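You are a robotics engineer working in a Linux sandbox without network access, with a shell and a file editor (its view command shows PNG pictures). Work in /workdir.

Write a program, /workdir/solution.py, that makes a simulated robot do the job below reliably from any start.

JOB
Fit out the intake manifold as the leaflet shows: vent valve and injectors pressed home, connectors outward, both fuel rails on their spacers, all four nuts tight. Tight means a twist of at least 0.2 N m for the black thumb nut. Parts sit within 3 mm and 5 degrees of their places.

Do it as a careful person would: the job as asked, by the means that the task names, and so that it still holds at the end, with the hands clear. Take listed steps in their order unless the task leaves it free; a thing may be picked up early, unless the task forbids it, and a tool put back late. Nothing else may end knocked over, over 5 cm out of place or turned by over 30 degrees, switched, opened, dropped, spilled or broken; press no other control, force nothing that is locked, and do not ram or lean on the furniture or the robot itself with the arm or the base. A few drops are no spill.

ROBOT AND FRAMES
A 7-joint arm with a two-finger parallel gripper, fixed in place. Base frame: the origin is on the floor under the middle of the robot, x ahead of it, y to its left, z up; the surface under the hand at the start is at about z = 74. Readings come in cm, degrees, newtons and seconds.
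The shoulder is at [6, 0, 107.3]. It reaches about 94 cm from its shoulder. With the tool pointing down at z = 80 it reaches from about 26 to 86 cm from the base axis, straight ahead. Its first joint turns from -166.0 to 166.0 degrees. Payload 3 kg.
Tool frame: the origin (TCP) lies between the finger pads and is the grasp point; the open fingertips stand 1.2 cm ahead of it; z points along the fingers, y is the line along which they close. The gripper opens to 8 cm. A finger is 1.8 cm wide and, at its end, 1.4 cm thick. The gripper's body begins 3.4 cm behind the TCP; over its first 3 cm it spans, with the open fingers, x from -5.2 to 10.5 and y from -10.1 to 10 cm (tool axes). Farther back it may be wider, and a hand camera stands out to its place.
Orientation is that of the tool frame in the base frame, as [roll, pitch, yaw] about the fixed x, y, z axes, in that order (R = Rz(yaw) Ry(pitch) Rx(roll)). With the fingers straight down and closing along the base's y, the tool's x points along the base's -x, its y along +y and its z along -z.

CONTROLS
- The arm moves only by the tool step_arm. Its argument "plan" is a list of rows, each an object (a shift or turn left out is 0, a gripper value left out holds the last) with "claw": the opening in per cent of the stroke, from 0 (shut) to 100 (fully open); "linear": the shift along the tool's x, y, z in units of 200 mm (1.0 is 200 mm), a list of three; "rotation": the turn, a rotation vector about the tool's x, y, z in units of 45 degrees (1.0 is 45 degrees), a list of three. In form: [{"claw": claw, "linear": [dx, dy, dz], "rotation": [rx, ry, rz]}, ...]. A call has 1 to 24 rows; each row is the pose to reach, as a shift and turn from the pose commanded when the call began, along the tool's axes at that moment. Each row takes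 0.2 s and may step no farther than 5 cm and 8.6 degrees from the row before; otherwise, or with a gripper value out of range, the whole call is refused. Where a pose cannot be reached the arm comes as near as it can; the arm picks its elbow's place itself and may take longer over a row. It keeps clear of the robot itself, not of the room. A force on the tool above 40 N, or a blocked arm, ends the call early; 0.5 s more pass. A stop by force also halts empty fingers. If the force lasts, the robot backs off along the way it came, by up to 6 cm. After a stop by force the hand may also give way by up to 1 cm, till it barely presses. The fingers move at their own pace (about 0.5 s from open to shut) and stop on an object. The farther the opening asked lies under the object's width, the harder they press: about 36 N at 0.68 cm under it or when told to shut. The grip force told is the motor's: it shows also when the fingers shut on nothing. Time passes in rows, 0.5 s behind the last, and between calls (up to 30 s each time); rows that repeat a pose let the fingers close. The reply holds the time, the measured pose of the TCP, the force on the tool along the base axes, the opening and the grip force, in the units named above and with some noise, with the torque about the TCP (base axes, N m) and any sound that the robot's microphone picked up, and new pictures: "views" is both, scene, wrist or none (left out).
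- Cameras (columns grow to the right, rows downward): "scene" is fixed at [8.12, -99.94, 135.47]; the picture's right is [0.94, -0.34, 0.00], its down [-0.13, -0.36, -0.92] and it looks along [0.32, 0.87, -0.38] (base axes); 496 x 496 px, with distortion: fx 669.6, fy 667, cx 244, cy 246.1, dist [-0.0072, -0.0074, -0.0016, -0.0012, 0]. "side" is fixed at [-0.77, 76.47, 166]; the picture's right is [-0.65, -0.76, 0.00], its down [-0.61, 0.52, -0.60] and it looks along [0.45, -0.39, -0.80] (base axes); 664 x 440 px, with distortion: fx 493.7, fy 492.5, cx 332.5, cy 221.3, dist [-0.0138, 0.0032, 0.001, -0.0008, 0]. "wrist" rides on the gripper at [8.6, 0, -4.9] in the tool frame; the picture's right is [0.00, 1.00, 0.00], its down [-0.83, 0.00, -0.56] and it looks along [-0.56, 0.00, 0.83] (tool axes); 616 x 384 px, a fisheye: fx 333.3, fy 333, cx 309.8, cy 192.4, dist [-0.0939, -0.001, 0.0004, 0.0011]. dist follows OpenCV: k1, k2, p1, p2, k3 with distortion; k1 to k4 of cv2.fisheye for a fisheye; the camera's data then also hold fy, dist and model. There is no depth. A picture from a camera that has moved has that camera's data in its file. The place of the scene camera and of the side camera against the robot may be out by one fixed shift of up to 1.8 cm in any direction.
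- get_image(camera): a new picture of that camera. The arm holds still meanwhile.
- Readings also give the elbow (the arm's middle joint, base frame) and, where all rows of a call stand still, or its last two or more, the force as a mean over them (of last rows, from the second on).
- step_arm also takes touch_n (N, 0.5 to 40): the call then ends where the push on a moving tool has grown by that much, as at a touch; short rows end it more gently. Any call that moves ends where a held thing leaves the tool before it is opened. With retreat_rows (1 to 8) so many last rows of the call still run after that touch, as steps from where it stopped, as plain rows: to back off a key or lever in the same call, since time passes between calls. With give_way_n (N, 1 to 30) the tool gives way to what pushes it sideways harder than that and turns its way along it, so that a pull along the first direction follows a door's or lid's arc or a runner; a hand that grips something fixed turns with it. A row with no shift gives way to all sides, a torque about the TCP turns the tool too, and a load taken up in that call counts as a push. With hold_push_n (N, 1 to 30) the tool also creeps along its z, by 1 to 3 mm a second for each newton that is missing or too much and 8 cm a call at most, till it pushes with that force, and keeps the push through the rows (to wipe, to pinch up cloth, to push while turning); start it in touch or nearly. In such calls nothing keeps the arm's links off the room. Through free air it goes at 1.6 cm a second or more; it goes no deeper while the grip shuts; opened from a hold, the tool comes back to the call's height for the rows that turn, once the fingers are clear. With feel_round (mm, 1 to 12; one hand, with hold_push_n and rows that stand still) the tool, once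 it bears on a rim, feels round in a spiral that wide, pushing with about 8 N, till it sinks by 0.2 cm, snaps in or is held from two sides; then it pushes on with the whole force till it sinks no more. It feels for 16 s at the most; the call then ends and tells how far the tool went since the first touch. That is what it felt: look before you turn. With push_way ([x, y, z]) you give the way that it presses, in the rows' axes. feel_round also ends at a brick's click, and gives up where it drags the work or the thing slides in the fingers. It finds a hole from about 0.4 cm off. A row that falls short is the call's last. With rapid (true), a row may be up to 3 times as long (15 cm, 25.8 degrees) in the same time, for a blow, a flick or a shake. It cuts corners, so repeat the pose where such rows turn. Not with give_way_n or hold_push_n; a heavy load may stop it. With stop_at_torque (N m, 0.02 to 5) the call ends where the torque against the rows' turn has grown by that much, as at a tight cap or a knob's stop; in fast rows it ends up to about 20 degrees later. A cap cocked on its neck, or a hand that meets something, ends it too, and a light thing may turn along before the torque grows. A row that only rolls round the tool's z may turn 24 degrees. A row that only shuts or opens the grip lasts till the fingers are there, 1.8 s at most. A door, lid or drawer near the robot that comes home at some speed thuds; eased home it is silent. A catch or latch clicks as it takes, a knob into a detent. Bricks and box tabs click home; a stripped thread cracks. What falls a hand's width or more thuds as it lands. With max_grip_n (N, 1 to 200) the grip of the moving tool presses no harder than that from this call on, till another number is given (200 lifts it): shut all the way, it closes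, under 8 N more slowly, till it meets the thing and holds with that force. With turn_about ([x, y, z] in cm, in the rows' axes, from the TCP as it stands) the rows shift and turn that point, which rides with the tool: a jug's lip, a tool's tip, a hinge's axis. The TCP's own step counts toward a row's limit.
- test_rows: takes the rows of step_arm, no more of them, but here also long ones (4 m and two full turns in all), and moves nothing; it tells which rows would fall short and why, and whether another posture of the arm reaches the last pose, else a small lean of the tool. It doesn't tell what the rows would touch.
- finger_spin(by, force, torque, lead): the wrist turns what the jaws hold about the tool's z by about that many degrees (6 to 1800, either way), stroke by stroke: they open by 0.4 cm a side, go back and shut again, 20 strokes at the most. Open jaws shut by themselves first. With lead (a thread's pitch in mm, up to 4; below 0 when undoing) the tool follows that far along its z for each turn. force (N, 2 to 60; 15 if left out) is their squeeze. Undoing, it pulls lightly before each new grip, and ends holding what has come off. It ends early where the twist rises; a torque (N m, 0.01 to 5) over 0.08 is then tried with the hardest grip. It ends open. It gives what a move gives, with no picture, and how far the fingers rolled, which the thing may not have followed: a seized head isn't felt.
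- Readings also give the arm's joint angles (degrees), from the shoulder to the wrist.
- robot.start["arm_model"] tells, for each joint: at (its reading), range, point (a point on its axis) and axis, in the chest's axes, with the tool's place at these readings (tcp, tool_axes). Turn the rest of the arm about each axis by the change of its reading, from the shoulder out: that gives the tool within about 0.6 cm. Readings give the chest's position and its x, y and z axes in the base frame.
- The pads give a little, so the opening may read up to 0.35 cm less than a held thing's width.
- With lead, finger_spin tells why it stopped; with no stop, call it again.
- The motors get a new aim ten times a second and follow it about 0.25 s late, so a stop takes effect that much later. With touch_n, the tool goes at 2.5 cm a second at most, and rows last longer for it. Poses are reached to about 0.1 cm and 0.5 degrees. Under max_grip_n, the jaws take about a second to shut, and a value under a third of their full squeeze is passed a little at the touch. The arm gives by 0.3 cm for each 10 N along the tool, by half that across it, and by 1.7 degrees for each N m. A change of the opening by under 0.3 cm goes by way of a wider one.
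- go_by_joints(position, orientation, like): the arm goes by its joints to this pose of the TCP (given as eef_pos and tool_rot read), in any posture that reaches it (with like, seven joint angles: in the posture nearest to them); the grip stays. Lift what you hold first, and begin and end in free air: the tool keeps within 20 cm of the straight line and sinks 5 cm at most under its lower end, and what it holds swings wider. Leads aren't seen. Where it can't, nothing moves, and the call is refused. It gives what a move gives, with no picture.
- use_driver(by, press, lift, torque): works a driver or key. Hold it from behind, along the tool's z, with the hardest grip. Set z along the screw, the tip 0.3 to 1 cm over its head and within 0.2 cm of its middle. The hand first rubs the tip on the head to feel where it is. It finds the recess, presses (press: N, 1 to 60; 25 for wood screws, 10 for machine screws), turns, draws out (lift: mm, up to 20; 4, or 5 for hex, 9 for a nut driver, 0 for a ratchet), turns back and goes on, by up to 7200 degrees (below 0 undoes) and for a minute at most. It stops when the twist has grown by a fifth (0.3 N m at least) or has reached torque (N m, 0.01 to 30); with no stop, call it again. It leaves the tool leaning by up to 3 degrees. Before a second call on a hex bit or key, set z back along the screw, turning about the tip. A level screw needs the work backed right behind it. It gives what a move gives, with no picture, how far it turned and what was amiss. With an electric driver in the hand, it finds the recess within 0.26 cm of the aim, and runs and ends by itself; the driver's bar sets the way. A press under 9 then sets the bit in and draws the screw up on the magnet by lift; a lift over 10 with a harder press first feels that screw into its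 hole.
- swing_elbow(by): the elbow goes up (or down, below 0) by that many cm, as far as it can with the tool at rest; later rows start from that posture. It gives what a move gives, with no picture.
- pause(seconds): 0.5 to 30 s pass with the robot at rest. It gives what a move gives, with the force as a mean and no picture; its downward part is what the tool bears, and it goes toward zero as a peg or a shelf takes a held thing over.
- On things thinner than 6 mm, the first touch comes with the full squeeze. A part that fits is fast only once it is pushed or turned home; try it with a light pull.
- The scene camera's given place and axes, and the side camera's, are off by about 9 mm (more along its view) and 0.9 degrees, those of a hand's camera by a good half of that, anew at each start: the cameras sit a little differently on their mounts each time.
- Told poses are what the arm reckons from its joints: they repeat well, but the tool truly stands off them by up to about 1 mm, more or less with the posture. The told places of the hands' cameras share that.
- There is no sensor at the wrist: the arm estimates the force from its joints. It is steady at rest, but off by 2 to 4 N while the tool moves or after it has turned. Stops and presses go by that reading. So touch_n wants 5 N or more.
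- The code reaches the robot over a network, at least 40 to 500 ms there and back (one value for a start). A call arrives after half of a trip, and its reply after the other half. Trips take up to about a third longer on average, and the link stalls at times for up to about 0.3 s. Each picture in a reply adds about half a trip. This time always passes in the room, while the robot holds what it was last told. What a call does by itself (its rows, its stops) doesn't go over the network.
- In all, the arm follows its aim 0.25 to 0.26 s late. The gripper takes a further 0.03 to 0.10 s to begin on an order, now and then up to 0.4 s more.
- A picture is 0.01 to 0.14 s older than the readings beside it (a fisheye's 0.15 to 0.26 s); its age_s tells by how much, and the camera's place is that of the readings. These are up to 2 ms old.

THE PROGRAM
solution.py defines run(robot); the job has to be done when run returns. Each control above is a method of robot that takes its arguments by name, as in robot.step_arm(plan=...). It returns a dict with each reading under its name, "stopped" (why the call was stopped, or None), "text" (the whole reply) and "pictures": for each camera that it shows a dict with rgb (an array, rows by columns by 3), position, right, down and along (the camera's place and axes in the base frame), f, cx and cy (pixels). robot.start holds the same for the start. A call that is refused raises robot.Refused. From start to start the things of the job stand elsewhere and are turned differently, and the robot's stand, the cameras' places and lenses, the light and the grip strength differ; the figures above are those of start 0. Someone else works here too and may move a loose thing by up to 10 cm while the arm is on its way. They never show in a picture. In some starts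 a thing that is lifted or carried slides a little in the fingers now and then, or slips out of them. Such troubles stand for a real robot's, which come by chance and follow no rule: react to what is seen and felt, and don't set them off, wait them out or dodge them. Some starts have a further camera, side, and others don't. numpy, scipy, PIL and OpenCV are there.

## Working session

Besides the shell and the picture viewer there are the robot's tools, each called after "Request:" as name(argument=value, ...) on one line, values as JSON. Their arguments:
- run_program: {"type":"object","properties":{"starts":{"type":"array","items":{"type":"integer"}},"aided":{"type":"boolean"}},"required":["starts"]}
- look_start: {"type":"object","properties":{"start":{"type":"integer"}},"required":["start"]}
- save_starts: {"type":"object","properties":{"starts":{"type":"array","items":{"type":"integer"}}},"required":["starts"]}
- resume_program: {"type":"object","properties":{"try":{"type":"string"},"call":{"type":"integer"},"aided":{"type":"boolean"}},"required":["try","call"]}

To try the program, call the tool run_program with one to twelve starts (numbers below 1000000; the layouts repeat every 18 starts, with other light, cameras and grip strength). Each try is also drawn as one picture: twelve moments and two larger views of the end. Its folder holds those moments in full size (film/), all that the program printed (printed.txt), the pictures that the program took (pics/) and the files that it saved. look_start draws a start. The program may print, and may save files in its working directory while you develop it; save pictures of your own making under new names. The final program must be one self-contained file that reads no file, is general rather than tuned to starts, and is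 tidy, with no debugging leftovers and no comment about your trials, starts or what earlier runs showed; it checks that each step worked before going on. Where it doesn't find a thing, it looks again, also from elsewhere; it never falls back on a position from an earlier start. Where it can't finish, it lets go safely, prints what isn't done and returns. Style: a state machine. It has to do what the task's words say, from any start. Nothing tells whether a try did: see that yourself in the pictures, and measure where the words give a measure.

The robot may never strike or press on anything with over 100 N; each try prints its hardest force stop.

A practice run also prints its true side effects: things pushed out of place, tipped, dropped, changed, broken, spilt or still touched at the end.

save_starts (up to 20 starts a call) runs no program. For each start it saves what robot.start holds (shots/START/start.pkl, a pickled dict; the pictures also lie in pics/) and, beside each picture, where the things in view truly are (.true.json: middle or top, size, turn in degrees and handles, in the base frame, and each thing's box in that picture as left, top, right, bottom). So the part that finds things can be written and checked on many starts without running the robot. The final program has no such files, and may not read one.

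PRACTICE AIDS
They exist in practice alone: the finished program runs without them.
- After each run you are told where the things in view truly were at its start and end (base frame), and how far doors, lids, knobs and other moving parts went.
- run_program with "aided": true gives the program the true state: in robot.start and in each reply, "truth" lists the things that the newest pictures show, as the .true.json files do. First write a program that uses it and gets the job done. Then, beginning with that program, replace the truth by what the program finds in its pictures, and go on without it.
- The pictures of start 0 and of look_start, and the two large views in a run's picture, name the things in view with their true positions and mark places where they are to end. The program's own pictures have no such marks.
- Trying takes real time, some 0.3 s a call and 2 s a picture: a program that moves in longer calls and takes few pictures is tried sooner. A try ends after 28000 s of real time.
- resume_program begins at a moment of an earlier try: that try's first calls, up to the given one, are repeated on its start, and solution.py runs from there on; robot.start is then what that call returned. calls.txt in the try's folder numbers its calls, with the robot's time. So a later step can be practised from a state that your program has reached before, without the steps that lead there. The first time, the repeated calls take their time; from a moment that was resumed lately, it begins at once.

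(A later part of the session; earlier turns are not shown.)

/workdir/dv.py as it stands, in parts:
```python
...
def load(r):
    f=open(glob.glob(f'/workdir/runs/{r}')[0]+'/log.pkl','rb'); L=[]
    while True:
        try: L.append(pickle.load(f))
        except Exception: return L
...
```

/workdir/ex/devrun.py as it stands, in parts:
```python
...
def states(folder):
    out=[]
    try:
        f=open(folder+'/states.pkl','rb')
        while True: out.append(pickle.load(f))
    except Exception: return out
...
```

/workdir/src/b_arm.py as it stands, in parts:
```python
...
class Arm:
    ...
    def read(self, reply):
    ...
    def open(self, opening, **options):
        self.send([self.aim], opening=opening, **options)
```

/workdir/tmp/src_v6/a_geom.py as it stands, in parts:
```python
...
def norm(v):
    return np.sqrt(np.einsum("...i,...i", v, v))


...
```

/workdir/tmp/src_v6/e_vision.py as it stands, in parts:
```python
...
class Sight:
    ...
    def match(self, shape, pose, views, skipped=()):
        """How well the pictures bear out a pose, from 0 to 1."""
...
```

```bash
cd /workdir && cat src/e_vision.py src/f_survey.py
```

```text
# ----------------------------------------------------------------------------- vision

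FREE = (0.6, 0.6, 0.6, 20, 20, 20)       # how far a pose may be off: cm along, degrees about x, y, z
RESTING = (0.6, 0.6, 0.03, 0.5, 0.5, 20)
FLAT = (2, 2, 0.01, 0.01, 0.01, 5)


class Sight:
    """Fits shapes to pictures, by the colours within their outlines and the edges along them."""

    def __init__(self, world, view):
        self.world = world
        grey = np.median(self.spread(view, range(-17, 18, 2), (-3.9, -1.2, 1.2, 3.9), LEDGE[2]), 0)
        mat = np.median(self.spread(view, range(-25, 26), (-17, -15.5, 17, 19), 0), 0)
        self.gain = (90 * grey[1] / mat[1] / grey).astype(np.float32)

    def spread(self, view, xs, ys, z):
        points = self.world.frame([(x, y, z) for x in xs for y in ys])
        return view.sample(view.project(points[self.world.shows(view, points)]))

    def materials(self, view, points):
        return evidence(view.sample(view.project(points), smooth=True) * self.gain)

    def nearest(self, views, point, count):
        """The pictures that show this point best."""
        showing = [view for view in views if self.world.shows(view, point + 0.7 * circle(4)).sum() > 1]
        return sorted(showing or views, key=lambda view: norm(view.pose.p - point))[:count]

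    def edges(self, shape, pose, view, reach, skipped):
        """Outline points in sight, each with its normal in the picture, the way to its edge, and a weight."""
        eye = pose.local(view.pose.p)
        points, along = shape.outline(eye)
        keep = self.world.shows(view, pose(points), skipped)
        points, along = points[keep], along[keep]
        aside = 0.02 * unit(np.cross(along, points - eye))
        (near, before), (far, behind) = (shape.cast(eye, unit(points + side * aside - eye)) for side in (-1, 1))
        creases = norm(eye - shape.middle) < 13 and shape is not MANIFOLD  # from close by, shading shows them too
        keep = ((before != behind) | creases) & (abs(np.minimum(near, far) - norm(points - eye)) < 0.3)
        points, aside, before, behind = pose(points[keep]), aside[keep] @ pose.R.T, before[keep], behind[keep]
        if not len(points):
            return points, np.zeros((0, 2)), np.zeros(0), np.zeros(0)
        pixels = view.project(points)
        normals = unit(view.project(points + 0.01 * along[keep] @ pose.R.T) - pixels) @ [[0, 1], [-1, 0]]
        normals *= np.sign(np.sum(normals * (view.project(points + aside) - pixels), 1))[:, None]
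        span = np.maximum(2.0, reach * view.focal[0] / norm(points - view.pose.p))
        offsets = np.arange(-int(2 * span.max()) - 5, int(2 * span.max()) + 6) / 2
        lines = pixels[:, None] + offsets[:, None] * normals[:, None]
        beside = (normals @ [[0, 1], [-1, 0]])[:, None]
        rgb = cv2.GaussianBlur((view.sample(lines + 0.6 * beside) + view.sample(lines - 0.6 * beside)) / 2 * self.gain, (5, 1), 1)
        looks, row = evidence(rgb), np.arange(len(points))
        lean = looks[row, :, before] - looks[row, :, behind]
        step = np.clip(lean[:, 1:-9] - lean[:, 9:-1], 0.4 * creases * (reach < 0.35), 0.6) / 0.6
        slope = norm(rgb[:, 5:-3] - rgb[:, 3:-5])
        left, mid, right, offsets = slope[:, :-2], slope[:, 1:-1], slope[:, 2:], offsets[5:-5]
        merit = step * mid / (mid + 4) * ((mid >= left) & (mid > right))
        k = np.argmax(merit * np.maximum(0, 1 - 0.6 * (offsets / span[:, None]) ** 2), 1)
        left, mid, right = left[row, k], mid[row, k], right[row, k]
        fine = np.clip((left - right) / (left - 2 * mid + right - 1e-6), -1, 1) / 4
        return points, normals, offsets[k] + fine, merit[row, k]

    def equations(self, shape, pose, view, reach, skipped):
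        """How each edge's miss (pixels) shrinks with a shift of its point; the misses; the weights."""
        points, normals, miss, weight = self.edges(shape, pose, view, reach, skipped)
        moved = view.project(points[:, None] + 0.01 * np.eye(3)) - view.project(points)[:, None]
        return points, np.sum(moved * normals[:, None], 2) / 0.01, miss, weight

    @staticmethod
    def solve(J, miss, weight, gone, give):
        """A step that explains the misses, heedless of stray edges, with gone so far and give in all."""
        step, stiff = np.zeros(J.shape[1]), 3 / np.square(give)
        wide = max(1.0, np.sqrt(np.sum(weight * miss ** 2) / (weight.sum() + 1e-9)))
        for scale in np.geomspace(1.5 * wide, 0.6 * wide ** 0.7, 6):
            w = weight / (1 + ((miss - J @ step) / scale) ** 2)
            step = np.linalg.solve(J.T @ (J * w[:, None]) + np.diag(stiff), J.T @ (w * miss) - stiff * gone)
        return step

    def fit(self, shape, pose, views, give, skipped=(), axes=np.eye(3), reaches=(0.5, 0.3, 0.15, 0.1)):
        """The pose nearby at which the shape's outline lies on the pictures' edges."""
        gone = np.zeros(6)
        for reach in reaches:
            found = [self.equations(shape, pose, view, reach, skipped) for view in views]
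            points, pull, miss, weight = (np.concatenate(column) for column in zip(*found))
            middle = pose(shape.middle)
            J = np.c_[pull @ axes, np.radians(np.cross(points - middle, pull)) @ axes]
            step = self.solve(J, miss, weight, gone, give)
            gone += step
            pose = pose.turned(turn(axes @ step[3:], norm(step[3:])), middle).shifted(axes @ step[:3])
        return pose

    def calibrate(self, views, mount):
        """Fits the manifold's frame and the camera's mount together. Returns the mount."""
        world, gone = self.world, np.zeros(12)
        give = (2, 2, 2, 0.01, 0.01, 5, 1, 1, 1, 1, 1, 1)
        for reach in (0.5, 0.3, 0.2, 0.1, 0.1):
            rows = []
            for view in views:
                points, pull, miss, weight = self.equations(MANIFOLD, world.frame, view, reach, [world.manifold])
                rows.append((np.c_[pull, np.radians(np.cross(points - world.frame.p, pull)), -pull @ view.pose.R,
                                   -np.radians(np.cross(points - view.pose.p, pull)) @ view.pose.R], miss, weight))
            step = self.solve(*(np.concatenate(column) for column in zip(*rows)), gone, give)
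            gone += step
            world.manifold.pose = world.casting.pose = Pose(world.frame.p + step[:3], turn(UP, step[5]) @ world.frame.R)
            mount = mount @ Pose(step[6:9], turn(step[9:], norm(step[9:])))
            for view in views:
                view.remount(mount)
        return mount

    def match(self, shape, pose, views, skipped=()):
        """How well the pictures bear out a pose, from 0 to 1."""
        total, shown = 0.0, 0.12
        for view in views:
            eye = pose.local(view.pose.p)
            skin = shape.skin[np.sum(unit(eye - shape.skin[:, :3]) * shape.skin[:, 3:6], 1) > 0.3, :3]
            seen = self.world.shows(view, pose(skin), skipped)
            if seen.sum() > 3:
                material = shape.cast(eye, unit(skin[seen] - eye))[1]
                inside = self.materials(view, pose(skin[seen]))[np.arange(seen.sum()), material].mean()
                _, _, miss, weight = self.edges(shape, pose, view, 0.15, skipped)
                slack = max(1.4, 0.08 * view.focal[0] / norm(eye - shape.middle))
                along = np.sum(np.minimum(1, 2 * weight) / (1 + (miss / slack) ** 4)) / (len(miss) + 1)
                total, shown = total + seen.mean() * np.sqrt(inside * along), shown + seen.mean()
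        return total / shown

    def choose(self, shape, groups, views, give, count, skipped=(), axes=np.eye(3)):
        """Fits the likeliest pose of so many of the groups. Returns the best one's score and pose."""
        poses = sum(groups, [])
        glance = Glance(shape, np.mean([pose(shape.middle) for pose in poses], 0), views, self.gain)
        scores = iter(glance.scores(poses, 0))
        leads = best_of([max([(next(scores), pose) for pose in group], key=first) for group in groups], 3 * count)
        leads = best_of([glance.nudge(pose, give, axes) for _, pose in leads], count)
        poses = [self.fit(shape, pose, views, give, skipped, axes) for _, pose in leads]
        return max(((self.match(shape, o, views, skipped) - 0.06 * (shape.round and o.axis[2] < 0.9), o) for o in poses), key=first)


class Glance:
    """Rough matches, by colour alone, for many poses about one place."""

    def __init__(self, shape, place, views, gain):
        self.shape, self.patches = shape, []
        for view in views:
            pixels = view.project(place + sphere(30) * min(shape.height / 2 + 2.5, 0.9 * norm(place - view.pose.p)))
            low, high = np.maximum(0, [pixels.min(0), pixels.max(0)]).astype(int)
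            scale = view.focal[0] / norm(place - view.pose.p)
            stride, slack = int(scale / 14) + 1, 0.3 * scale
            looks = evidence(view.smooth[low[1]:high[1]:stride, low[0]:high[0]:stride] * gain)
            if looks.size:
                wide = cv2.dilate(looks, np.ones((2 * int(slack / stride) + 1,) * 2))
                self.patches.append((view, low, stride, (cv2.GaussianBlur(wide, (0, 0), 0.5 * slack / stride), (looks + wide) / 2, looks)))

    def scores(self, poses, sharpness):
        p, R = stack(poses)
        skin, ways, telling = self.shape.aspects
        points = p[:, None] + skin[:, :3] @ np.swapaxes(R, 1, 2)
        total, weight = np.zeros(len(p)), 0.1
        for view, low, stride, levels in self.patches:
            pixels, looks = view.project(points), levels[sharpness]
            x, y = np.moveaxis(np.clip(np.round((pixels - low) / stride).astype(int), 0, np.array(looks.shape[1::-1]) - 1), -1, 0)
            eyes = np.einsum("ni,nij->nj", view.pose.p - p, R) - self.shape.middle
            facing = telling[(eyes @ ways.T).argmax(1)] * view.holds(pixels)
            total, weight = total + np.sum(facing * looks[y, x, skin[:, 6].astype(int)], 1), weight + facing.sum(1)
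        return total / weight

    def nudge(self, pose, give, axes):
        """Improves a pose's score by trying others about it. Returns both."""
        for sharpness, share in enumerate((0.7, 0.45, 0.25)):
            steps = np.random.default_rng(sharpness).normal(size=(50, 6)) * give * share
            turns = Rotation.from_rotvec(steps[:, 3:] @ axes.T, degrees=True).as_matrix()
            middle = pose(self.shape.middle)
            poses = [pose] + [pose.turned(R, middle).shifted(axes @ step[:3]) for R, step in zip(turns, steps)]
            score, pose = max(zip(self.scores(poses, sharpness), poses), key=first)
        return score, pose


# ----------------------------------------------------------------------------- survey

BENCH_HEIGHT = 74.0  # only roughly; it is measured together with the manifold
WANTED = {INJECTOR: 8, VALVE: 1, SPACER: 4, NUT: 4, RAIL: 2}


def bores(view, centre, half, cell):
    """Places about centre, at its height, that look like a dark bore in a bright rim, and how much; best first."""
    steps = np.arange(-half, half, cell)
    points = centre + steps[:, None] * EX + steps[:, None, None] * EY
    rgb = view.sample(view.project(points))
    grey = cv2.GaussianBlur(rgb.min(2), (0, 0), 0.12 / cell)
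    hole = cv2.GaussianBlur(rgb.max(2), (0, 0), 0.2 / cell)
    rim = np.sort([np.roll(grey, np.round(way[:2] * 0.95 / cell).astype(int), (0, 1)) for way in circle(12)], 0)[2]
    likeness = (rim - hole) / (rim + hole + 30) * (norm(points - centre) < half - 1)
    peaks = (likeness == maximum_filter(likeness, int(1.8 / cell))) & (likeness > 0.1)
    order = np.argsort(-likeness[peaks])
    return points[peaks][order], likeness[peaks][order]


def find_manifold(view):
    """The manifold's frame, roughly, from the pattern of its ports, and how many of them show."""
    eye, height = view.pose.p, BENCH_HEIGHT + PORTS[0, 2]
    spots = (bores(view, view.at_height(view.centre, height), 60, 0.2)[0][:45] - eye) @ [1, 1j, 0]
    model, count, best = PORTS @ [1, 1j, 0], 0, None
    for (a, b), (i, j) in itertools.product(itertools.permutations(spots, 2), ((0, 6), (1, 7), (2, 4), (3, 5), (0, 3))):
        factor = (b - a) / (model[j] - model[i])
        if abs(abs(factor) - 1) < 0.15:
            gaps = abs((a + factor * (model - model[i]))[:, None] - spots)
            score = np.sum(np.maximum(0, 1 - gaps.min(1) ** 2))
            if score > count:
                count, best = score, gaps
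    if count < 4.6:
        return None, 0
    seen = best.min(1) < 1
    factor, shift = np.polyfit(model[seen], spots[best.argmin(1)[seen]], 1)
    origin = eye + np.array([shift.real, shift.imag, height - eye[2]]) / abs(factor) - PORTS[0, 2] * UP
    frames = [Pose(origin, turn(UP, np.degrees(np.angle(factor)) + half)) for half in (0, 180)]
    vents = [bores(view, frame(VENT), 2, 0.1)[1].max(initial=0) for frame in frames]
    return frames[np.argmax(vents)], count * (max(vents) > 0.2)


def align(frame, views):
    """A first joint estimate of the manifold's frame and the camera's mount, from the bores."""
    places, x = np.r_[PORTS, [VENT]], np.zeros(10)

    def settle(x):
        mount = Pose(x[4:7], turn(x[7:], norm(x[7:])))
        for view in views:
            view.remount(mount)
        return Pose(frame.p + x[:3], turn(UP, x[3]) @ frame.R), mount

    def misses(x):
        points = settle(x)[0](places)
        return np.concatenate([view.project(points[k]) - pixel for view, k, pixel in sightings] + [x / 3])

    for half in (3.5, 2.0):
        sightings = []
        for view, (k, point) in itertools.product(views, enumerate(settle(x)[0](places))):
            if view.holds(view.project(point)) and angle(view.pose.p - point, UP) < 50:
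                sightings += [(view, k, view.project(spot)) for spot in bores(view, point, half, 0.08)[0][:1]]
        x = least_squares(misses, x, loss="soft_l1", f_scale=0.5, max_nfev=25).x
    return settle(x)


class Chart:
    """The bench from above, at some height over it, as the evidence of all pictures for each material."""

    CELL, HALF = 0.5, 75

    def __init__(self, sight, views, height):
        steps = np.arange(-self.HALF, self.HALF + 0.1, self.CELL)
        self.frame = sight.world.frame
        points = self.frame(height * UP + steps[:, None] * EX + steps[:, None, None] * EY).reshape(-1, 3)
        total, weight = np.zeros((len(points), OTHER + 1), np.float32), np.zeros(len(points), np.float32)
        for view in views:
            seen = sight.world.shows(view, points)
            share = (40 / norm(view.pose.p - points[seen])) ** 8
            total[seen] += share[:, None] * sight.materials(view, points[seen])
            weight[seen] += share
        self.looks = (total / (weight[:, None] + 1e-9)).reshape(len(steps), len(steps), -1)
        self.known = (weight > 0).reshape(len(steps), len(steps)).astype(np.float32)
        mat = cv2.morphologyEx(np.uint8(self.looks[..., MAT] > 0.6), cv2.MORPH_OPEN, np.ones((3, 3)))
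        hull = cv2.convexHull(max(cv2.findContours(mat, cv2.RETR_EXTERNAL, cv2.CHAIN_APPROX_SIMPLE)[0], key=cv2.contourArea))
        self.known *= cv2.fillConvexPoly(0 * mat, hull, 1)
        self.outline = self.frame(np.c_[hull[:, 0] * self.CELL - self.HALF, np.zeros(len(hull))])[:, :2].astype(np.float32)

    def blank(self, points):
        """Takes the area about these points out of later searches."""
        cells = np.int32((self.frame.local(points)[:, :2] + self.HALF) / self.CELL)
        cv2.fillConvexPoly(self.known, cv2.convexHull(cells), 0)

    def rectangles(self, material, size):
        """Poses of the likeliest patches of this material and size."""
        middle, found = (self.HALF / self.CELL,) * 2, []
        layers = np.dstack([self.looks[..., material] * self.known, self.known])
        inner = 2 * np.int32(np.array(size) / self.CELL / 2) + 1
        for yaw in range(0, 180, 3):
            turned = cv2.warpAffine(layers, cv2.getRotationMatrix2D(middle, yaw, 1), layers.shape[:2])
            inside, whole = (cv2.boxFilter(turned, -1, tuple(k.tolist()), normalize=False) for k in (inner, inner + 6))
            rim, area = whole - inside, np.prod(inner + 6) - np.prod(inner)
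            score = np.minimum(inside[..., 0] / (0.7 * inside[..., 1] + 0.3 * np.prod(inner)), 0.95) \
                * ((rim[..., 1] - rim[..., 0]) / (0.7 * rim[..., 1] + 0.3 * area)) ** 2
            for row, column in np.argwhere((score == cv2.dilate(score, np.ones((15, 15)))) & (score > 0.03 + 0.5 * score.max()))[:20]:
                place = turn(UP, yaw) @ [column * self.CELL - self.HALF, row * self.CELL - self.HALF, 0]
                found.append((score[row, column], self.frame @ Pose(place, turn(UP, yaw))))
        kept = []
        for _, pose in best_of(found):
            if all(norm(pose.p - other.p) > 0.4 * max(size) for other in kept):
                kept.append(pose)
        return kept[:4]


class Surveyor:
    """Finds the things on the bench in pictures and enters them in the world."""

    def __init__(self, sight):
        self.sight, self.world = sight, sight.world

    def take_stock(self, views):
        """Finds anew all that is not fitted. The leaflet and the holders count as unmoved if they do not show."""
        world, standing = self.world, {shape: self.world.loose(shape) for shape in (LEAFLET, RACK, BOARD, BLOCK)}
        world.things = [t for t in world.things if t.seat is not None or t in (world.manifold, world.casting)]
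        chart = Chart(self.sight, views, 1.6)
        world.mat = chart.outline
        sheet = Pose([0, -14, 0], turn(EX, -LEAFLET_LEAN))
        world.things += self.find_large(LEAFLET, 1, chart.rectangles(PAPER, (42, 28)), views, sheet) or standing[LEAFLET]
        chart.blank(world.frame(CASTING.points))
        for leaflet in world.loose(LEAFLET):
            chart.blank(leaflet.pose(LEAFLET.points * [1.3, 1, 2]))
        for shape, count in ((RAIL, self.lacking(RAIL)), (RACK, 1), (BOARD, 1), (BLOCK, 1)):
            places = chart.rectangles(RED if shape is RAIL else PAPER, 2 * shape.blocks[0, 3:5])
            world.things += self.find_large(shape, count, places, views) or standing.get(shape, [])
            for thing in world.loose(shape):
                chart.blank(thing.pose(shape.points))
        for board in world.loose(BOARD):
            away = (board.pose.R.T @ world.frame.R)[1, 1] > 0
            world.things.append(Thing(PEGS, board.pose @ Pose(R=turn(UP, 0 if away else 180))))
        for shape in (INJECTOR, VALVE, SPACER, NUT):
            self.find_small(shape, views)

    def lacking(self, shape):
        return WANTED[shape] - sum(t.shape is shape for t in self.world.things)

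    def find_large(self, shape, count, places, views, offset=Pose()):
        found = []
        for place in places:
            if all(norm(level(t.middle - place.p)) > 6 for t in self.world.things):
                near = self.sight.nearest(views, place(2.5 * UP), 5)
                poses = [self.sight.fit(shape, place @ Pose(R=turn(UP, yaw)) @ offset, near, FLAT,
                                        reaches=(2.0, 1.0, 0.5, 0.2)) for yaw in (0, 180)]
                found.append(max(((self.sight.match(shape, o, near), o) for o in poses), key=first))
        return [Thing(shape, pose, score) for score, pose in best_of(found, count) if score > 0.42]

    def red_points(self, views):
        """Points in space that look red in most pictures and belong to no known thing."""
        world, clouds = self.world, []
        for view in views:
            pixels = 4 * np.argwhere(evidence(view.smooth[::4, ::4] * self.sight.gain)[..., RED] > 0.6)[:, ::-1]
            clouds += [view.at_height(pixels[::len(pixels) // 500 + 1], world.bench + z) for z in np.arange(0.5, 19, 0.5)]
        points = np.concatenate(clouds + [[world.frame.p]])
        points = points[sum(self.sight.materials(view, points)[:, RED] > 0.5 for view in views) >= max(2, 0.7 * len(views))]
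        for thing in world.things:
            if thing.shape in (RAIL, LEAFLET):
                points = points[np.any(abs(thing.pose.local(points) - thing.shape.middle) > np.ptp(thing.shape.points, axis=0) / 2 + 1.5, 1)]
        return np.unique(np.round(points / 0.6), axis=0) * 0.6

    def find_rail(self, views):
        """Adds a rail, however it lies, along the longest line of red points."""
        def beside(origin, way):
            return points[norm(np.cross(points - origin, way)) < 1.8]

        points, found = self.red_points(views), []
        if len(points) < 50:
            return
        lines = [(a, unit(b - a)) for a, b in np.random.default_rng(0).choice(points, (400, 2)) if norm(b - a) > 8]
        origin, way = max(lines, key=lambda line: len(beside(*line)), default=(points[0], EX))
        for _ in range(3):
            near = beside(origin, way)
            origin, way = near.mean(0), np.linalg.svd(near - near.mean(0), full_matrices=False)[2][0]
        along = np.sort((near - origin) @ way)
        along = max(np.split(along, np.nonzero(np.diff(along) > 5)[0] + 1), key=len)
        places = {round(end - side * RAIL.blocks[0, 3]) for end, side in zip(np.percentile(along, (0.5, 99.5)), (-1, 1))}
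        for roll in (0, 270, 180, 30, 330, 60, 300, 90, 135, 225):
            for x, side in itertools.product(places, (-1, 1)):
                across = unit(np.cross(UP, side * way))
                R = np.c_[side * way, across, np.cross(side * way, across)] @ turn(EX, roll)
                pose = self.sight.fit(RAIL, Pose(origin + x * way - R @ RAIL.core, R), views, (1.5, 1, 1, 15, 3, 3),
                                      axes=R, reaches=(1.5, 0.8, 0.4, 0.2, 0.1))
                doubt = max(ramp(self.ears_seen(pose, views), 0.9, 0.3), lowest([pose], RAIL.boxes)[0] < self.world.bench - 0.8)
                found.append((self.sight.match(RAIL, pose, views) - 0.25 * doubt - 0.05 * max(0, pose.R[2, 1]), pose))
            if max(found, key=first)[0] > 0.72:
                break
        score, pose = max(found, key=first)
        if score > 0.45:
            self.world.things.append(Thing(RAIL, self.refine_rail(pose, views), score, views))

    def refine_rail(self, pose, views):
        """A rail's exact pose; if it lies about flat on the bench, it is taken to do so."""
        for R in turn(UP, heading(pose.R[:, 0])) @ RAIL.rests:
            flat = Pose(pose(RAIL.core) - R @ RAIL.core, R)
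            height = lowest([flat], RAIL.boxes)[0] - self.world.bench
            if abs(height) < 0.6 and angle(pose.axis, flat.axis) < 12 and abs(pose.R[2, 0]) < 0.015:
                return self.sight.fit(RAIL, flat.shifted(-height * UP), views, FLAT, reaches=(1.0, 0.5, 0.2, 0.1))
        return self.sight.fit(RAIL, pose, views, (0.6, 0.6, 0.6, 5, 2, 2), axes=pose.R, reaches=(1.0, 0.5, 0.2, 0.1))

    def ears_seen(self, pose, views):
        """How much of a rail's ears is red where this pose has them, in the picture that agrees least."""
        shares = []
        for view, ear in itertools.product(views, EARS):
            points = pose(ear + 0.5 * UP + 0.72 * circle(16))
            points = points[self.world.shows(view, points)]
            if len(points) > 8 and norm(view.pose.p - points[0]) < 50:
                shares.append(np.mean(self.sight.materials(view, points)[:, RED] > 0.3))
        return min(shares, default=1)

    def find_small(self, shape, views):
        """Adds as many parts of this shape as the world lacks."""
        world, lacking = self.world, self.lacking(shape)
        if lacking <= 0:
            return
        leads = [(*self.trace(shape, view, pixel, views), view, pixel) for view in views for pixel in self.blobs(shape, view)]
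        found, tried = [], []
        for support, point, view, pixel in best_of(leads):
            if sum(t.score > 0.62 for t in found) >= lacking + 1 or len(tried) > 3 * lacking + 12 or support < 0.15:
                break
            if sum(norm(point - other) < 1.5 for other in tried) < 2 and not world.explains(view, pixel, found):
                tried.append(point)
                near = self.sight.nearest(views, point + 0.5 * UP, 4)
                score, pose = self.identify(shape, point, near)
                if score > 0.45 and clearance([pose], [(*shape.core, 0.01, 0.01, 0.01)], world.bulky + found)[0] > 0.3:
                    found.append(Thing(shape, pose, score, near))
        world.things += sorted(found, key=lambda t: -t.score)[:lacking]

    def blobs(self, shape, view):
        """Middles of patches of the shape's telling colour that are of about its size and not accounted for."""
        mask = np.uint8(evidence(view.smooth * self.sight.gain)[..., shape.key] > 0.45)
        depth = cv2.GaussianBlur(cv2.distanceTransform(cv2.morphologyEx(mask, cv2.MORPH_CLOSE, np.ones((5, 5))),
                                                       cv2.DIST_L2, 5), (0, 0), 1.5)
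        pixels = np.argwhere((depth == cv2.dilate(depth, np.ones((11, 11)))) & (depth > 2))[:, ::-1]
        spots = view.at_height(pixels, self.world.bench + 1)
        radii = depth[pixels[:, 1], pixels[:, 0]] * norm(spots - view.pose.p) / view.focal[0] / shape.radius
        keep = view.holds(pixels) & (radii > (0.55 if shape is NUT else 0.3)) & (radii < 1.7) & self.world.beside_fingers(view, spots)
        bright = [t for t in self.world.things if t.shape.key not in (WOOD, OTHER)]
        return [pixel for pixel, spot in zip(pixels[keep], spots[keep])
                if self.world.margin(spot) > -2 and not self.world.explains(view, pixel, bright)]

    def trace(self, shape, view, pixel, views):
        """How well, at best, the other pictures agree on a point along this pixel's ray, and that point."""
        heights = np.arange(0.8, 11, 0.3)
        points = view.at_height(pixel, self.world.bench + heights)
        total, count = np.zeros(len(points)), np.zeros(len(points))
        for other in views:
            if norm(other.pose.p - view.pose.p) > 4:
                seen = self.world.shows(other, points) * np.minimum(1, 45 / norm(points - other.pose.p)) ** 3
                total, count = total + seen * self.sight.materials(other, points)[:, shape.key], count + seen
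        support = ((total + 0.3) / (count + 1) - 0.02 * heights) * self.world.shows(view, points)
        if shape.key == BLACK:  # the manifold has many dark hollows
            support /= 1 + np.all(abs(self.world.frame.local(points[support.argmax()]))[:2] < CASTING.points.max(0)[:2])
        return support.max(), points[support.argmax()]

    def centre(self, shape, point, views):
        """The middle of the space about point that has the shape's telling colour in all pictures."""
        points = point + np.mgrid[-6:7, -6:7, -6:10].reshape(3, -1).T * 0.35
        points = points[points[:, 2] > self.world.bench]
        agree, count = 1.0, 0
        for view in views:
            seen = self.world.shows(view, points)
            agree, count = agree * np.where(seen, 0.03 + self.sight.materials(view, points)[:, shape.key], 0.4), count + seen
        for width in (2.5, 1.5):
            point = np.average(points, 0, 1e-12 + agree * (count > 0) * np.exp(-(norm(points - point) / width) ** 2 / 2))
        return point

    def identify(self, shape, point, views):
        """The best pose, with its score, of a part whose telling colour shows at about this point."""
        sight, point, eye, found = self.sight, self.centre(shape, point, views), views[0].pose.p, []
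        floors = {round(self.world.floor(point + UP + aside), 2) for aside in circle(5)}
        for floor, rest in itertools.product(floors, shape.rests):
            height = floor + (rest @ shape.mark)[2] - (shape.points @ rest[2]).min()
            mark = point + (eye - point) * (height - point[2]) / (eye[2] - point[2])
            sectors = [[0]] if shape.round and abs(rest[2, 2]) > 0.9 else np.arange(0, 360, 12).reshape(5, -1)
            groups = [[Pose(mark - R @ shape.mark, R) for R in (turn(UP, yaw) @ rest for yaw in yaws)] for yaws in sectors]
            found.append(sight.choose(shape, groups, views, RESTING, 1))
        best = max(found, key=first)
        if best[0] < 0.6 and len(views) > 1:
            rolls = [turn(UP, roll) for roll in range(0, 360, 360 if shape.round else 30)]
            groups = [[Pose(point - R @ shape.mark, R) for R in swing(UP, way) @ rolls] for way in sphere(70)]
            score, pose = sight.choose(shape, groups, views, FREE, 3)
            best = max(best, (score - 0.04, pose), key=first)
        return best
```

```bash
cd /workdir && cat fv.py; cat > dr.py <<'E'
# all drops so far: where the hand was, where the part came to rest (manifold frame)
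import glob,pickle,re,numpy as np,sys
np.set_printoptions(precision=1,suppress=True)
for d in sorted(glob.glob('runs/0[1-9]*')):
    if d<'runs/'+sys.argv[1]: continue
    try: txt=open(d+'/log.txt').read()
    except: continue
    if 'slipped out' not in txt: continue
    S=[]
    try:
        f=open(d+'/states.pkl','rb')
        while True: S.append(pickle.load(f))
    except Exception: pass
    if not S: continue
    p,R=S[-1]['frame']; loc=lambda x:(np.array(x)-p)@R
    L=[]; f=open(d+'/log.pkl','rb')
    while True:
        try: x=pickle.load(f); x.pop('pictures',None); L.append(x)
        except Exception: break
    n=0
    for l in txt.split('\n'):
        m=re.match(r'  #(\d+)',l)
        if m: n=int(m[1])
        m=re.match(r'SETBACK the (.*) slipped out',l)
        if m:
            k=[i for i,x in enumerate(L) if x['n']==n][0]
            j=k
            while L[j-1]['finger_gap']<1.1: j-=1
            before=[t['centre'] for x in L[:max(1,j-1)] for t in x.get('truth') or [] if m[1] in t['name']]
            after=[t for x in L[k+2:k+14] for t in x.get('truth') or [] if m[1] in t['name'] and all(np.linalg.norm(np.array(t['centre'])-b)>0.25 for b in before)]
            print(d[5:],n,L[j]['tag'],m[1],'g%.0f'%L[j-1].get('grip_force',-1),'from',loc(L[j-1]['eef_pos']),'stop',loc(L[j]['eef_pos']),'->',(loc(after[0]['centre']),after[0]['tilt']) if after else '?')
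E
python3 dr.py 015
```

```text
from dv import *
# fv.py run filter(kind:name) [from:to] size cols : overlays of logged fits
SH={s.name:s for s in (INJECTOR,VALVE,SPACER,NUT,RAIL,RACK,BOARD,BLOCK,LEAFLET,PEGS)}
def pk(f):
    f=open(f,'rb'); L=[]
    while True:
        try: L.append(pickle.load(f))
        except Exception: return L
def state(run,n):
    D=pk(f'runs/{run}/states.pkl'); d=([D[0]]+[x for x in D if x['n']<=n])[-1]
    w=World(Pose(*d['frame'])); w.mat=d['mat']; steps=leaflet_steps(); seats=sum(steps,[])
    for s,x in zip(seats,d['done']): s.done=x
    for nm,p,k in d['things']:
        w.things.append(Thing(SH[nm],Pose(*p))); w.things[-1].seat=None if k is None else seats[k]
    si=Sight.__new__(Sight); si.world=w; si.gain=d['gain']
    return w,si,Pose(*d['mount']),steps
class R0: pass
def planner(run,n):
    w,si,m,steps=state(run,n); L=pk(f'runs/{run}/log.pkl'); r=R0(); r.start=L[0]; arm=Arm(r); arm.mount=m
    arm.read([o for o in L if o['n']<=n and 'wrist_force' in o][-1]); arm.aim=arm.pose
    return w,si,arm,Planner(w,arm),steps
def desc(w,o):
    R=w.frame.R.T@o.R
    return '%s h%d p%d r%d'%(w.frame.local(o.p).round(1),heading(np.cross(R[:,1],UP)),np.degrees(np.arcsin(R[2,0])),np.degrees(np.arcsin(R[2,1])))
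if __name__=='__main__':
    run=sys.argv[1]; kind,name=sys.argv[2].split(':'); a,b=map(int,sys.argv[3].split(':')); V=views(run); ims=[]
    for n,k,nm,p,R in pk(f'runs/{run}/fits.pkl'):
        if k.startswith(kind) and name in nm and a<=n<=b:
            w,si,m,_=state(run,n); pose=Pose(p,R); sk=[t for t in w.things if t.shape.name==nm]
            for v in [v for v in V if v.n<=n][-(2 if k.startswith('check') else 1):]:
                v.remount(m); ims.append(label(overlay(si,SH[nm],pose,v,sk,int(sys.argv[4])),'%d %s'%(n,k)))
    save(mont(ims,int(sys.argv[5])))
015_start1 152 RIGHT injector g0 from [21.5 -0.8 12.4] stop [21.5 -0.8 12.4] -> (array([34.6,  1.5,  0.8]), 90)
015_start1 235 PICK injector g21 from [-15.6 -15.    1.6] stop [-15.6 -15.7   3.1] -> (array([-17.2, -16.4,   0.8]), 90)
015_start13 438 PICK spacer g23 from [21.5 -4.2  2.3] stop [22.5 -4.2  5. ] -> (array([22.3, -4.3,  1.4]), 0)
015_start15 21 FIT vent valve g40 from [43.5 -8.4  5.7] stop [31.1 -2.4  6.9] -> ?
015_start15 306 MOVE_ASIDE injector g40 from [-16.4 -16.7   4.5] stop [-30.3 -13.8   4.8] -> (array([-27.1, -16.2,   0.9]), 90)
015_start15 354 FIT spacer g40 from [ 12.1 -15.2   5.3] stop [ 3.9  0.2 17.7] -> (array([11.7,  2.5, 10.1]), 90)
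015_start15 416 FIT spacer g40 from [ 38.4 -15.2   5.3] stop [ 1.  0. 16.] -> (array([11.2,  0.4,  9.9]), 84)
015_start16 108 RIGHT injector g0 from [21.4 -0.9 12.8] stop [21.4 -0.9 12.8] -> (array([37. ,  0.9,  0.9]), 90)
015_start17 83 RIGHT injector g25 from [ -9.3 -18.5   5.4] stop [ 22.7 -15.8  11.8] -> (array([ 18.8, -16.7,   1.4]), 58)
015_start17 257 RIGHT injector g25 from [-45.1   3.1   4.7] stop [-33.7   1.2   5.7] -> (array([-39.2,   1.6,   0.8]), 90)
015_start17 307 MOVE_ASIDE injector g24 from [-28.2  32.7   4.7] stop [-43.4  10.5   4.8] -> (array([-38.9,  13.5,   0.8]), 90)
015_start7 146 RIGHT injector g0 from [21.4  0.9 12.6] stop [21.4  0.9 12.6] -> (array([23.3, -2.6,  1.6]), 90)
015_start8 123 RIGHT injector g0 from [22.3 -1.  11.7] stop [22.3 -1.  11.7] -> (array([37.6, -3.3,  1.5]), 90)
016_start0 174 FIT injector g34 from [22.1  0.8 11.6] stop [ 16.5 -13.3  12.6] -> (array([  5.2, -42.9, -68.8]), 90)
016_start10 253 MOVE_ASIDE injector g28 from [-24.2  10.9   4.2] stop [-40.9  10.1   4.8] -> (array([-26.4,  12.7,   0.8]), 90)
016_start10 505 FIT fuel rail g28 from [27.2 19.   5.3] stop [26.8 12.2 17.3] -> (array([28.1, 22.8,  1.1]), 0)
016_start11 505 MOVE_ASIDE fuel rail g39 from [ -2.  -10.3  18.6] stop [-1.9 -4.2 21. ] -> (array([-0.5, -5.6, 12.5]), 65)
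016_start12 174 RIGHT injector g5 from [21.3 -0.  12.8] stop [21.2 -0.   9. ] -> (array([22. ,  0.1,  4.1]), 5)
016_start3 36 FIT vent valve g35 from [ 23.1 -16.9   5.7] stop [12.3  0.1 13.3] -> ?
016_start3 210 RIGHT injector g32 from [21.2 -0.9 12.3] stop [22.  -0.9 11.3] -> (array([23.9, -1.8,  1.7]), 90)
016_start4 363 FIT spacer g42 from [31.6 -0.6  6.1] stop [18.   0.1 13. ] -> (array([28.9,  0.3,  1.5]), 90)
016_start9 483 FIT nut g30 from [-0.4  0.  14.6] stop [-11.2   5.8  18.1] -> (array([-9.9, -0.6,  9.7]), 0)
028_start121 126 RIGHT injector g0 from [21.2  1.  10.7] stop [21.3  1.  10.7] -> (array([22.2,  2.3,  0.9]), 90)
028_start121 355 MOVE_ASIDE spacer g38 from [23.  -4.3  5. ] stop [30.3 -1.6  7.9] -> (array([25.5, -5.9,  1.6]), 89)
032_start133 235 RIGHT injector g4 from [21.3 -0.  12.7] stop [21.3 -0.1  9.1] -> (array([25.7, -3.6,  1.5]), 90)
032_start134 225 RIGHT injector g36 from [-47.8 -11.2   5.5] stop [-26.4  -0.4  13. ] -> (array([-33.8,  -4.2,   3.5]), 58)
032_start134 302 FIT injector g34 from [22.1 -0.8 11.2] stop [ 0.9  0.2 17.8] -> (array([ 8.7, -8. ,  4. ]), 155)
032_start139 130 RIGHT injector g0 from [21.3  1.1 10.5] stop [21.3  1.1 10.5] -> (array([22.4,  3.9,  0.9]), 97)
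032_start139 327 MOVE_ASIDE injector g0 from [-36.   13.3   4.1] stop [-36.   13.3   4.1] -> (array([-36.6,  13.2,   0.8]), 90)
032_start139 543 FIT nut g23 from [ 10.6 -14.7  10.7] stop [10.6 -6.  17.9] -> (array([ 11.3, -58.1, -68.7]), 180)
```

```bash
cd /workdir && python3 ls.py 032_start139 118:131 v; python3 ls.py 032_start139 318:328 v; python3 ls.py 028_start121 116:127 v; python3 ls.py 032_start139 | cut -c1-330
```

```text
  #118 go_by_joints p=[44.09 -13.06 92.76] F=[-4.4 3.4 -4.0] gap=7.97/0
  #119 5P p=[44.07 -13.08 92.6] F=[-3.0 3.4 -6.1] gap=7.97/0
check .71 [.04 -.08 -.08] [-.2 -.3 .2] at [5.6 -11. 8.2] t0 TRUE [-.02 .03 .01] t0 y-90.0/90
== CHOOSE injector t=320
== PICK injector t=320
  #120 22P p=[79.5 21.66 82.75] F=[-.5 1.8 -1.7] gap=4.97/0
confirm 3 .69 [.05 1.06] at [-27.2 29.2 .9] t89 TRUE [-.15 -.06 .12] t90 y7.0/-179
grasp c3.0 w3.6/5.0 True [-26.5 29.2 1.9] h-173 p9 r-4
  #121 4 p=[79.41 21.63 82.7] F=[-.6 3.3 -1.2] gap=4.97/0
  #122 15 {touch_n: 7} p=[80.07 20.51 75.86] F=[-.4 -5.3 .3] gap=4.97/0
  #123 1 {max_grip_n: 200} p=[80.08 20.51 75.86] F=[.5 -2.1 -.6] gap=3.45/22
  #124 4 p=[80.09 20.4 78.86] F=[.9 -2.4 -.7] gap=3.45/23
== RIGHT injector t=335
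  #125 24 p=[50.87 -2.54 86.54] F=[-5.2 -.3 -6.1] gap=3.45/22
  #126 16 p=[51.98 -27.39 86.02] F=[-5.2 2.2 -7.3] gap=3.40/21
  #127 3 {max_grip_n: 3} p=[51.98 -27.39 86.0] F=[-5.7 1.5 -7.0] gap=3.45/4
  #128 18 {touch_n: 14} p=[51.98 -27.35 84.57] F=[-.7 1.2 -.9] gap=2.42/0 row 6: the held thing left the tool; the commanded pose is
  #129 1 {max_grip_n: 200} p=[51.99 -27.35 84.57] F=[.2 1.1 -1.2] gap=0.00/17
  #130 5P p=[51.99 -28.21 86.03] F=[-1.1 .2 -2.2] gap=0.00/17
SETBACK the injector slipped out
== RECOVER injector t=351
  #131 1 p=[51.99 -28.2 86.02] F=[-1.2 .0 -1.9] gap=1.00/0

  #318 1 p=[62.06 10.6 83.6] F=[-1.1 -1.4 1.6] gap=4.38/0
  #319 4 p=[62.05 8.79 88.38] F=[.3 -1.1 1.5] gap=4.38/0
== CHECK injector t=815
  #320 19P p=[58.04 10.01 92.78] F=[5.2 -2.0 5.4] gap=7.97/0
  #321 10P p=[66.32 11.53 92.64] F=[2.1 -3.7 7.7] gap=7.97/0
check .74 [-.07 .04 -.07] [.2 .1 -.2] at [-16.8 11.1 8.2] t0 TRUE [.01 .07 .05] t0 y90.0/-90
== CHOOSE injector t=822
== PICK injector t=822
  #322 11P p=[62.81 29.72 82.65] F=[2.6 -1.7 5.6] gap=7.97/0
confirm 3 .73 [.14 .58] at [-36.2 10.9 .9] t89 TRUE [-.06 -.02 .08] t90 y-21.0/152
grasp c8.9 w6.7/8.0 False [-35.9 11.7 1.4] h74 p0 r0
  #323 4 p=[62.71 29.95 82.54] F=[3.0 -1.2 7.3] gap=7.97/0
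  #324 15 {touch_n: 7} p=[62.73 29.85 75.59] F=[-.6 -.4 -.6] gap=7.97/0
  #325 1 {max_grip_n: 200} p=[62.77 29.93 75.59] F=[-1.4 -.1 .0] gap=6.55/23
  #326 4 p=[64.31 29.91 78.17] F=[-1.6 -.5 -2.0] gap=5.55/0
== MOVE_ASIDE injector t=835
  #327 7 p=[64.32 29.92 78.18] F=[-2.1 .4 -1.3] gap=0.00/18 row 1: the held thing left the tool; the commanded pose is
SETBACK the injector slipped out
== RECOVER injector t=837
  #328 1 p=[64.32 29.92 78.18] F=[-2.8 1.3 -1.2] gap=1.00/0

  #116 20P p=[79.23 21.75 82.65] F=[2.7 -3.7 .4] gap=5.00/0
confirm 3 .66 [.06 .44] at [-27.2 29.3 .9] t90 TRUE [-.07 -.09 -.02] t90 y7.0/-174
grasp c3.1 w3.6/5.0 True [-26.5 29.2 1.8] h-173 p9 r-5
  #117 4 p=[79.33 21.66 82.59] F=[3.3 -4.9 -.1] gap=5.00/0
  #118 15 {touch_n: 7} p=[80.13 20.53 75.78] F=[-2.3 1.8 2.7] gap=5.00/0
  #119 1 {max_grip_n: 200} p=[80.08 20.53 75.75] F=[-1.3 2.0 2.1] gap=3.42/38
  #120 4 p=[80.12 20.52 78.74] F=[-3.4 1.5 -2.5] gap=3.42/38
== RIGHT injector t=316
  #121 24 p=[50.9 -.42 86.53] F=[-3.0 4.6 -1.5] gap=3.42/38
  #122 17 p=[51.99 -27.36 86.14] F=[-2.2 3.7 -.5] gap=3.35/38
  #123 3 {max_grip_n: 3} p=[51.99 -27.35 86.13] F=[-2.5 4.2 -.2] gap=3.43/4
  #124 18 {touch_n: 14} p=[51.99 -27.31 84.7] F=[-.4 1.4 -.8] gap=2.41/0 row 6: the held thing left the tool; the commanded pose is
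  #125 1 {max_grip_n: 200} p=[51.99 -27.33 84.68] F=[-.6 1.2 -.8] gap=0.00/29
  #126 5P p=[51.95 -28.14 86.0] F=[.5 1.7 -2.4] gap=0.00/29
SETBACK the injector slipped out
== RECOVER injector t=332
  #127 1 p=[51.95 -28.14 86.0] F=[.4 1.8 -2.5] gap=1.00/0
 LOCATE SURVEY
14 val .87[35.1 14. 2.1] t0 c0.0 p0 >c0.0 H.90/1 felt [.12 -.05 -.3] snap C.88 [-.03 .11 .06] [-1.5 .7 .]
37 inj .60[-17.5 15.2 .9] t91 c2.7 p0 H.80/20 >c0.9 H.85/20 felt [-.01 .03 -.14] snap C.71 [-.03 .07 -.14] [-.1 . -1.1] y90.0/-91
61 inj .00[-20.1 -18.4 1.] t90 .20/1[-17.6 -20.7 3.3] t0 SEARCH
65 inj .68[-26.5 -16.6 .9] t90 c6.0 p0 H.73/-20 >c1.1 H.80/-20 [-.05 -.06 -.2] snap C.73 [-.05 .04 -.09] [-.1 -. -.1] y90.0/-90
92 inj .70[-35. -17. .9] t89 c3.8 p0r-4 H.76/-18 >c1.0 H.81/-17 [.03 .01 -.07] snap C.71 [.04 -.08 -.08] [-.2 -.3 .2] y-90.0/90
119 inj .69[-27.2 29.2 .9] t89 c3.0 p9r-4 | SETBACK the injector slipped out SEARCH
135 inj .77[-9. -14.6 .9] t91 c10.6 p0 MOVE_ASIDE SEARCH
149 inj .66[-44.1 -6. .9] t90 c2.6 p0 H.82/22 MOVE_ASIDE SEARCH
168 inj .68[42.1 10.1 3.3] t0 c0.4 p0 >c0.8 H.85/2 felt [.04 .08 -.15] snap C.69 [-.01 -.13 -.12] [-.6 .2 -.8] y-90.0/89
188 inj .70[22.5 3.8 1.] t90 c10.0 p29 MOVE_ASIDE SEARCH
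200 inj .73[42. 10. .9] t90 c2.7 p0r-3 H.76/-19 >c1.4 H.81/-19 [.04 -.01 .02] snap C.69 [.12 -.09 -.11] [-.3 -.7 .2] y-90.0/90 ADJUST C.70 [.1 -.06 -.08] [-.2 -.5 -.2] y-90.0/90
238 inj .75[-24.4 12.9 .9] t89 c9.5 p9 MOVE_ASIDE SEARCH
250 inj .65[-43.7 5.7 .9] t89 c2.6 p0 H.72/-22 H.83/11 >c2.0 H.81/11 [.01 .05 -.15] snap C.71 [.09 -.02 -.11] [.3 -.5 2.2] y-88.0/92
282 inj .61[-10.1 16. .9] t90 c8.8 p0 MOVE_ASIDE SEARCH
296 inj .69[-44.1 5.8 .9] t89 c3.2 p0 H.75/-19 >c1.9 H.80/-19 felt [.01 -.01 -.01] snap C.74 [-.07 .04 -.07] [.2 .1 -.2] y90.0/-90
321 inj .73[-36.2 10.9 .9] t89 c8.9 p0 MOVE_ASIDE | SETBACK the injector slipped out SEARCH
332 inj .65[-36.6 13.2 .9] t90 c4.8 p-9r-4 H.75/-14 MOVE_ASIDE SEARCH
350 inj .73[47. 7.7 .9] t91 c8.6 p0 MOVE_ASIDE SEARCH
363 inj .64[41.9 10.1 .9] t90 c2.8 p0 H.81/21 H.75/-13 >c0.7 H.79/-15 felt [-.07 .11 -.12] snap C.71 [-.03 .04 -.1] [-.1 -.1 -1.] y90.0/-91
397 spa .86[21.6 -4.4 1.5] t1 c3.0 p19 >c0.3 H.95/-20 [-.03 -.01 .17] C.84 [-.04 -.09 -.11] [-1.1 -.8 -.] y-126.0/-90
412 spa .87[17.2 16.2 1.5] t0 c0.7 p9 >c0.1 H.96/-10 felt [-.04 .01 .06] C.84 [.09 .02 -.21] [1.1 -1.3 -.] y-91.0/90
427 spa .78[26.9 -.4 2.2] t1 c0.0 p0 >c0.0 H.94/-0 felt [.04 -.06 .09] C.80 [-.09 -.11 -.05] [-2.1 1.6 -.2] y-125.0/-90
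443 spa .86[42. -10.2 1.5] t1 c0.1 p0 >c0.0 H.96/-0 [.04 .03 .11] C.84 [.05 .03 -.2] [1.1 -.5 -.] y-101.0/90 C.86 [.02 .03 -.16] [.7 .3 -.1] y-101.0/90 C.84 [-.07 -.12 -.1] [-1.5 -.2 .] y-126.0/-90 C.72 [-.09 .1 -.04] [.8 .4 -.5] y90.0/-91 C.73 [-.05 .05 -.1] [-. -. -.1] y90.0/-90 C.72 [-.05 .05 -.14] [-.4 -.1 -.9] y90.0/-91 C.8
488 rai .83[-22.8 21.2 1.2] t0 c0.5 p0r-4 >c0.2 H.71/1 H.70/1 | circled [[-.02, -.02, 1.71], [-.02, .02, 1.83]] H.70/0 | levelled [[-.03, -.02, 1.66], [-.03, .02, 2.0]] [.42 .36 -3.54] [.04 .07 .07] C.84 [-.08 .1 -.17] [-1. .1 .] y90.0/-90
509 rai .77[29.8 21.3 1.2] t0 c0.1 p0 >c0.2 H.72/1 H.70/-1 | circled [[-.01, .06, 2.37], [-.02, .01, 1.66]] H.68/-3 | levelled [[-.04, -.04, 2.31], [-.06, .02, 1.35]] [.94 -1.62 .] H.68/-3 | circled [[-.0, -.03, 1.93], [-.01, -.0, 1.69]] H.68/-3 | levelled [[-.08, -.06, 1.74], [-.08, .01, 1.69]] [4.22 -.26 -3.49] felt [.1 -.03 -
536 nut .79[10.6 -14.7 .8] t0 c1.9 p-29 >c0.7 | SETBACK the nut slipped out SEARCH
549 nut .42[6.1 -5.7 8.1] t1 .45/1[6.7 -5.7 8.2] t1 SEARCH
553 nut .20[10.8 4.8 9.8] t1 .36/1[10.9 4.2 9.8] t1 SEARCH
557 nut .86[27.8 13.1 .8] t1 c0.0 p0 >c0.0 H.89/1 [-. . .77] TIGHTEN | spun False 1160.0 None [.07 .06 -.28] | spun False 900.0 None [.02 .03 -.19] | spun True 430.0 the twist at the wrist rose to the torque asked for [.08 .04 .02] C.65 [-.03 .04 -.16] [-. .4 -.] y-61.0/-90
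587 nut .77[31. -17. .8] t0 c0.0 p0 >c0.0 H.91/-0 felt [.06 -.02 .54] TIGHTEN | spun False 1010.0 None [.04 .01 -.22] | spun False 890.0 None [.04 .02 -.11] | spun True 327.0 the twist at the wrist rose to the torque asked for [.04 .06 -.08] C.68 [.01 -.08 -.18] [.1 .1 -.]
619 nut .16[48.6 5.8 .8] t1 .83/1[48.7 4.7 .8] t0 c0.0 p0 >c0.0 H.91/0 [.04 -.02 .84] TIGHTEN | spun False 1010.0 None [.04 -.01 -.27] | spun False 900.0 None [.05 -.01 -.28] | spun True 427.0 the twist at the wrist rose to the torque asked for [.05 .09 .09] C.68 [-.07 .05 -.2] [-.4 .2 .] SURVEY SURVEY
677 nut .32[-60.5 13.1 .8] t0 .38/1[-60.1 13.8 .8] t1 SEARCH
682 nut .49[-61.6 12.6 .1] t50 c5.1 p-9 | SETBACK the fingers did not get hold of the nut SEARCH
693 nut .46[-60.7 -7. .9] t19 c0.3 p19 | SETBACK the fingers did not get hold of the nut SEARCH SURVEY LEAVE
```

```bash
cd /workdir && grep -E "^(line up|check)" runs/032_start133/log.txt | cut -c1-170; python3 fv.py 032_start133 check:inj 135:165 200 6
```

```text
line up [ 0.17 -0.03  0.02] [0.26 2.67]
check 0.67 [0.12 0.02 0.02] [-0.7  1.4  0. ] at [ 6.2  0.  11.3] t2
line up [ 0.23 -0.09  0.  ] [0.25 0.21]
check 0.71 [-0.15 -0.1  -0.17] [0.2 1.5 0.8] at [ 16.8 -10.9   8.1] t1 TRUE [ 0.11 -0.07  0.08] t0 y-44.0/136
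line up [ 0.08 -0.36 -0.04] [0.33 1.35]
check 0.62 [ 0.23 -0.1  -0.07] [-1.  -0.8 13.6] at [16.8 11.   8.2] t1 TRUE [-0.06 -0.07  0.06] t0 y145.0/-31
check 0.66 [ 0.21 -0.08 -0.08] [-0.8 -0.9  2.1] at [16.9 11.   8.2] t1 TRUE [-0.03 -0.06  0.08] t0 y133.0/-43
line up [ 0.12 -0.03  0.03] [0.16 0.5 ]
check 0.63 [ 0.19 -0.   -0.08] [-0.1 -0.5  5.4] at [ 5.7 11.   8.2] t1 TRUE [-0.01 -0.12  0.09] t0 y135.0/-39
check 0.62 [ 0.2  -0.05  0.01] [ 0.2 -0.4  7. ] at [ 5.7 11.   8.3] t0 TRUE [-0.1  -0.13  0.16] t0 y136.0/-38
check 0.62 [ 0.18 -0.03 -0.04] [-0.2 -0.4  6.6] at [ 5.6 11.   8.3] t0 TRUE [-0.04 -0.14  0.11] t0 y136.0/-38
check 0.63 [ 0.18  0.02 -0.06] [ 0.3 -0.5 13. ] at [ 5.6 11.   8.2] t1 TRUE [-0.04 -0.09  0.11] t0 y143.0/-32
check 0.67 [ 0.17 -0.06 -0.04] [-0.5 -0.6  5.5] at [ 5.6 11.   8.3] t1 TRUE [-0.05 -0.14  0.11] t0 y136.0/-39
line up [ 0.38 -0.09  0.03] [0.79 0.71]
line up [ 0.32 -0.17  0.01] [0.08 0.18]
check 0.64 [ 0.21 -0.05 -0.1 ] [-0.9 -0.9  0.1] at [-5.4 11.   8.2] t1 TRUE [-0.02 -0.05  0.06] t0 y135.0/-45
line up [-0.03 -0.06  0.01] [0.13 1.45]
check 0.62 [-0.07 -0.26 -0.19] [-1.1  1.  -1.1] at [-16.8 -10.8   8.1] t1 TRUE [ 0.2  -0.04  0.09] t0 y-45.0/134
line up [ 0.01 -0.07  0.01] [0.15 0.47]
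check 0.71 [-0.06 -0.1  -0.26] [-0.   1.3 -0.4] at [ -5.6 -10.9   8. ] t1 TRUE [ 0.16 -0.12  0.  ] t0 y-44.0/135
line up [0.35 0.   0.01] [0.35 0.62]
check 0.66 [ 0.23 -0.09 -0.03] [-1.7 -1.2  7.7] at [-16.7  11.    8.2] t2 TRUE [ 0.04 -0.08  0.12] t0 y138.0/-37
check 0.68 [ 0.24 -0.1  -0.05] [-1.9 -1.   6. ] at [-16.7  11.    8.2] t2 TRUE [-0.   -0.13  0.09] t0 y136.0/-39
check 0.69 [ 0.25 -0.1  -0.01] [-1.6 -1.4  4.5] at [-16.7  11.    8.3] t2 TRUE [-0.03 -0.13  0.13] t0 y136.0/-40
check 0.67 [ 0.24 -0.1  -0.01] [-1.7 -0.9  6.3] at [-16.7  11.    8.3] t2 TRUE [-0.02 -0.13  0.13] t0 y136.0/-39
check 0.68 [ 0.22 -0.08 -0.03] [-1.3 -0.9  4.5] at [-16.7  11.    8.2] t2 TRUE [-0.02 -0.13  0.11] t0 y136.0/-40
check 0.21 [0.06 0.19 0.77] [  -0.1   11.2 -120.8] at [ 4.6 -9.5  8.9] t9
check 0.24 [-0.05  0.27  0.72] [   7.6    9.9 -112.1] at [ 4.9 -9.5  8.9] t11
```

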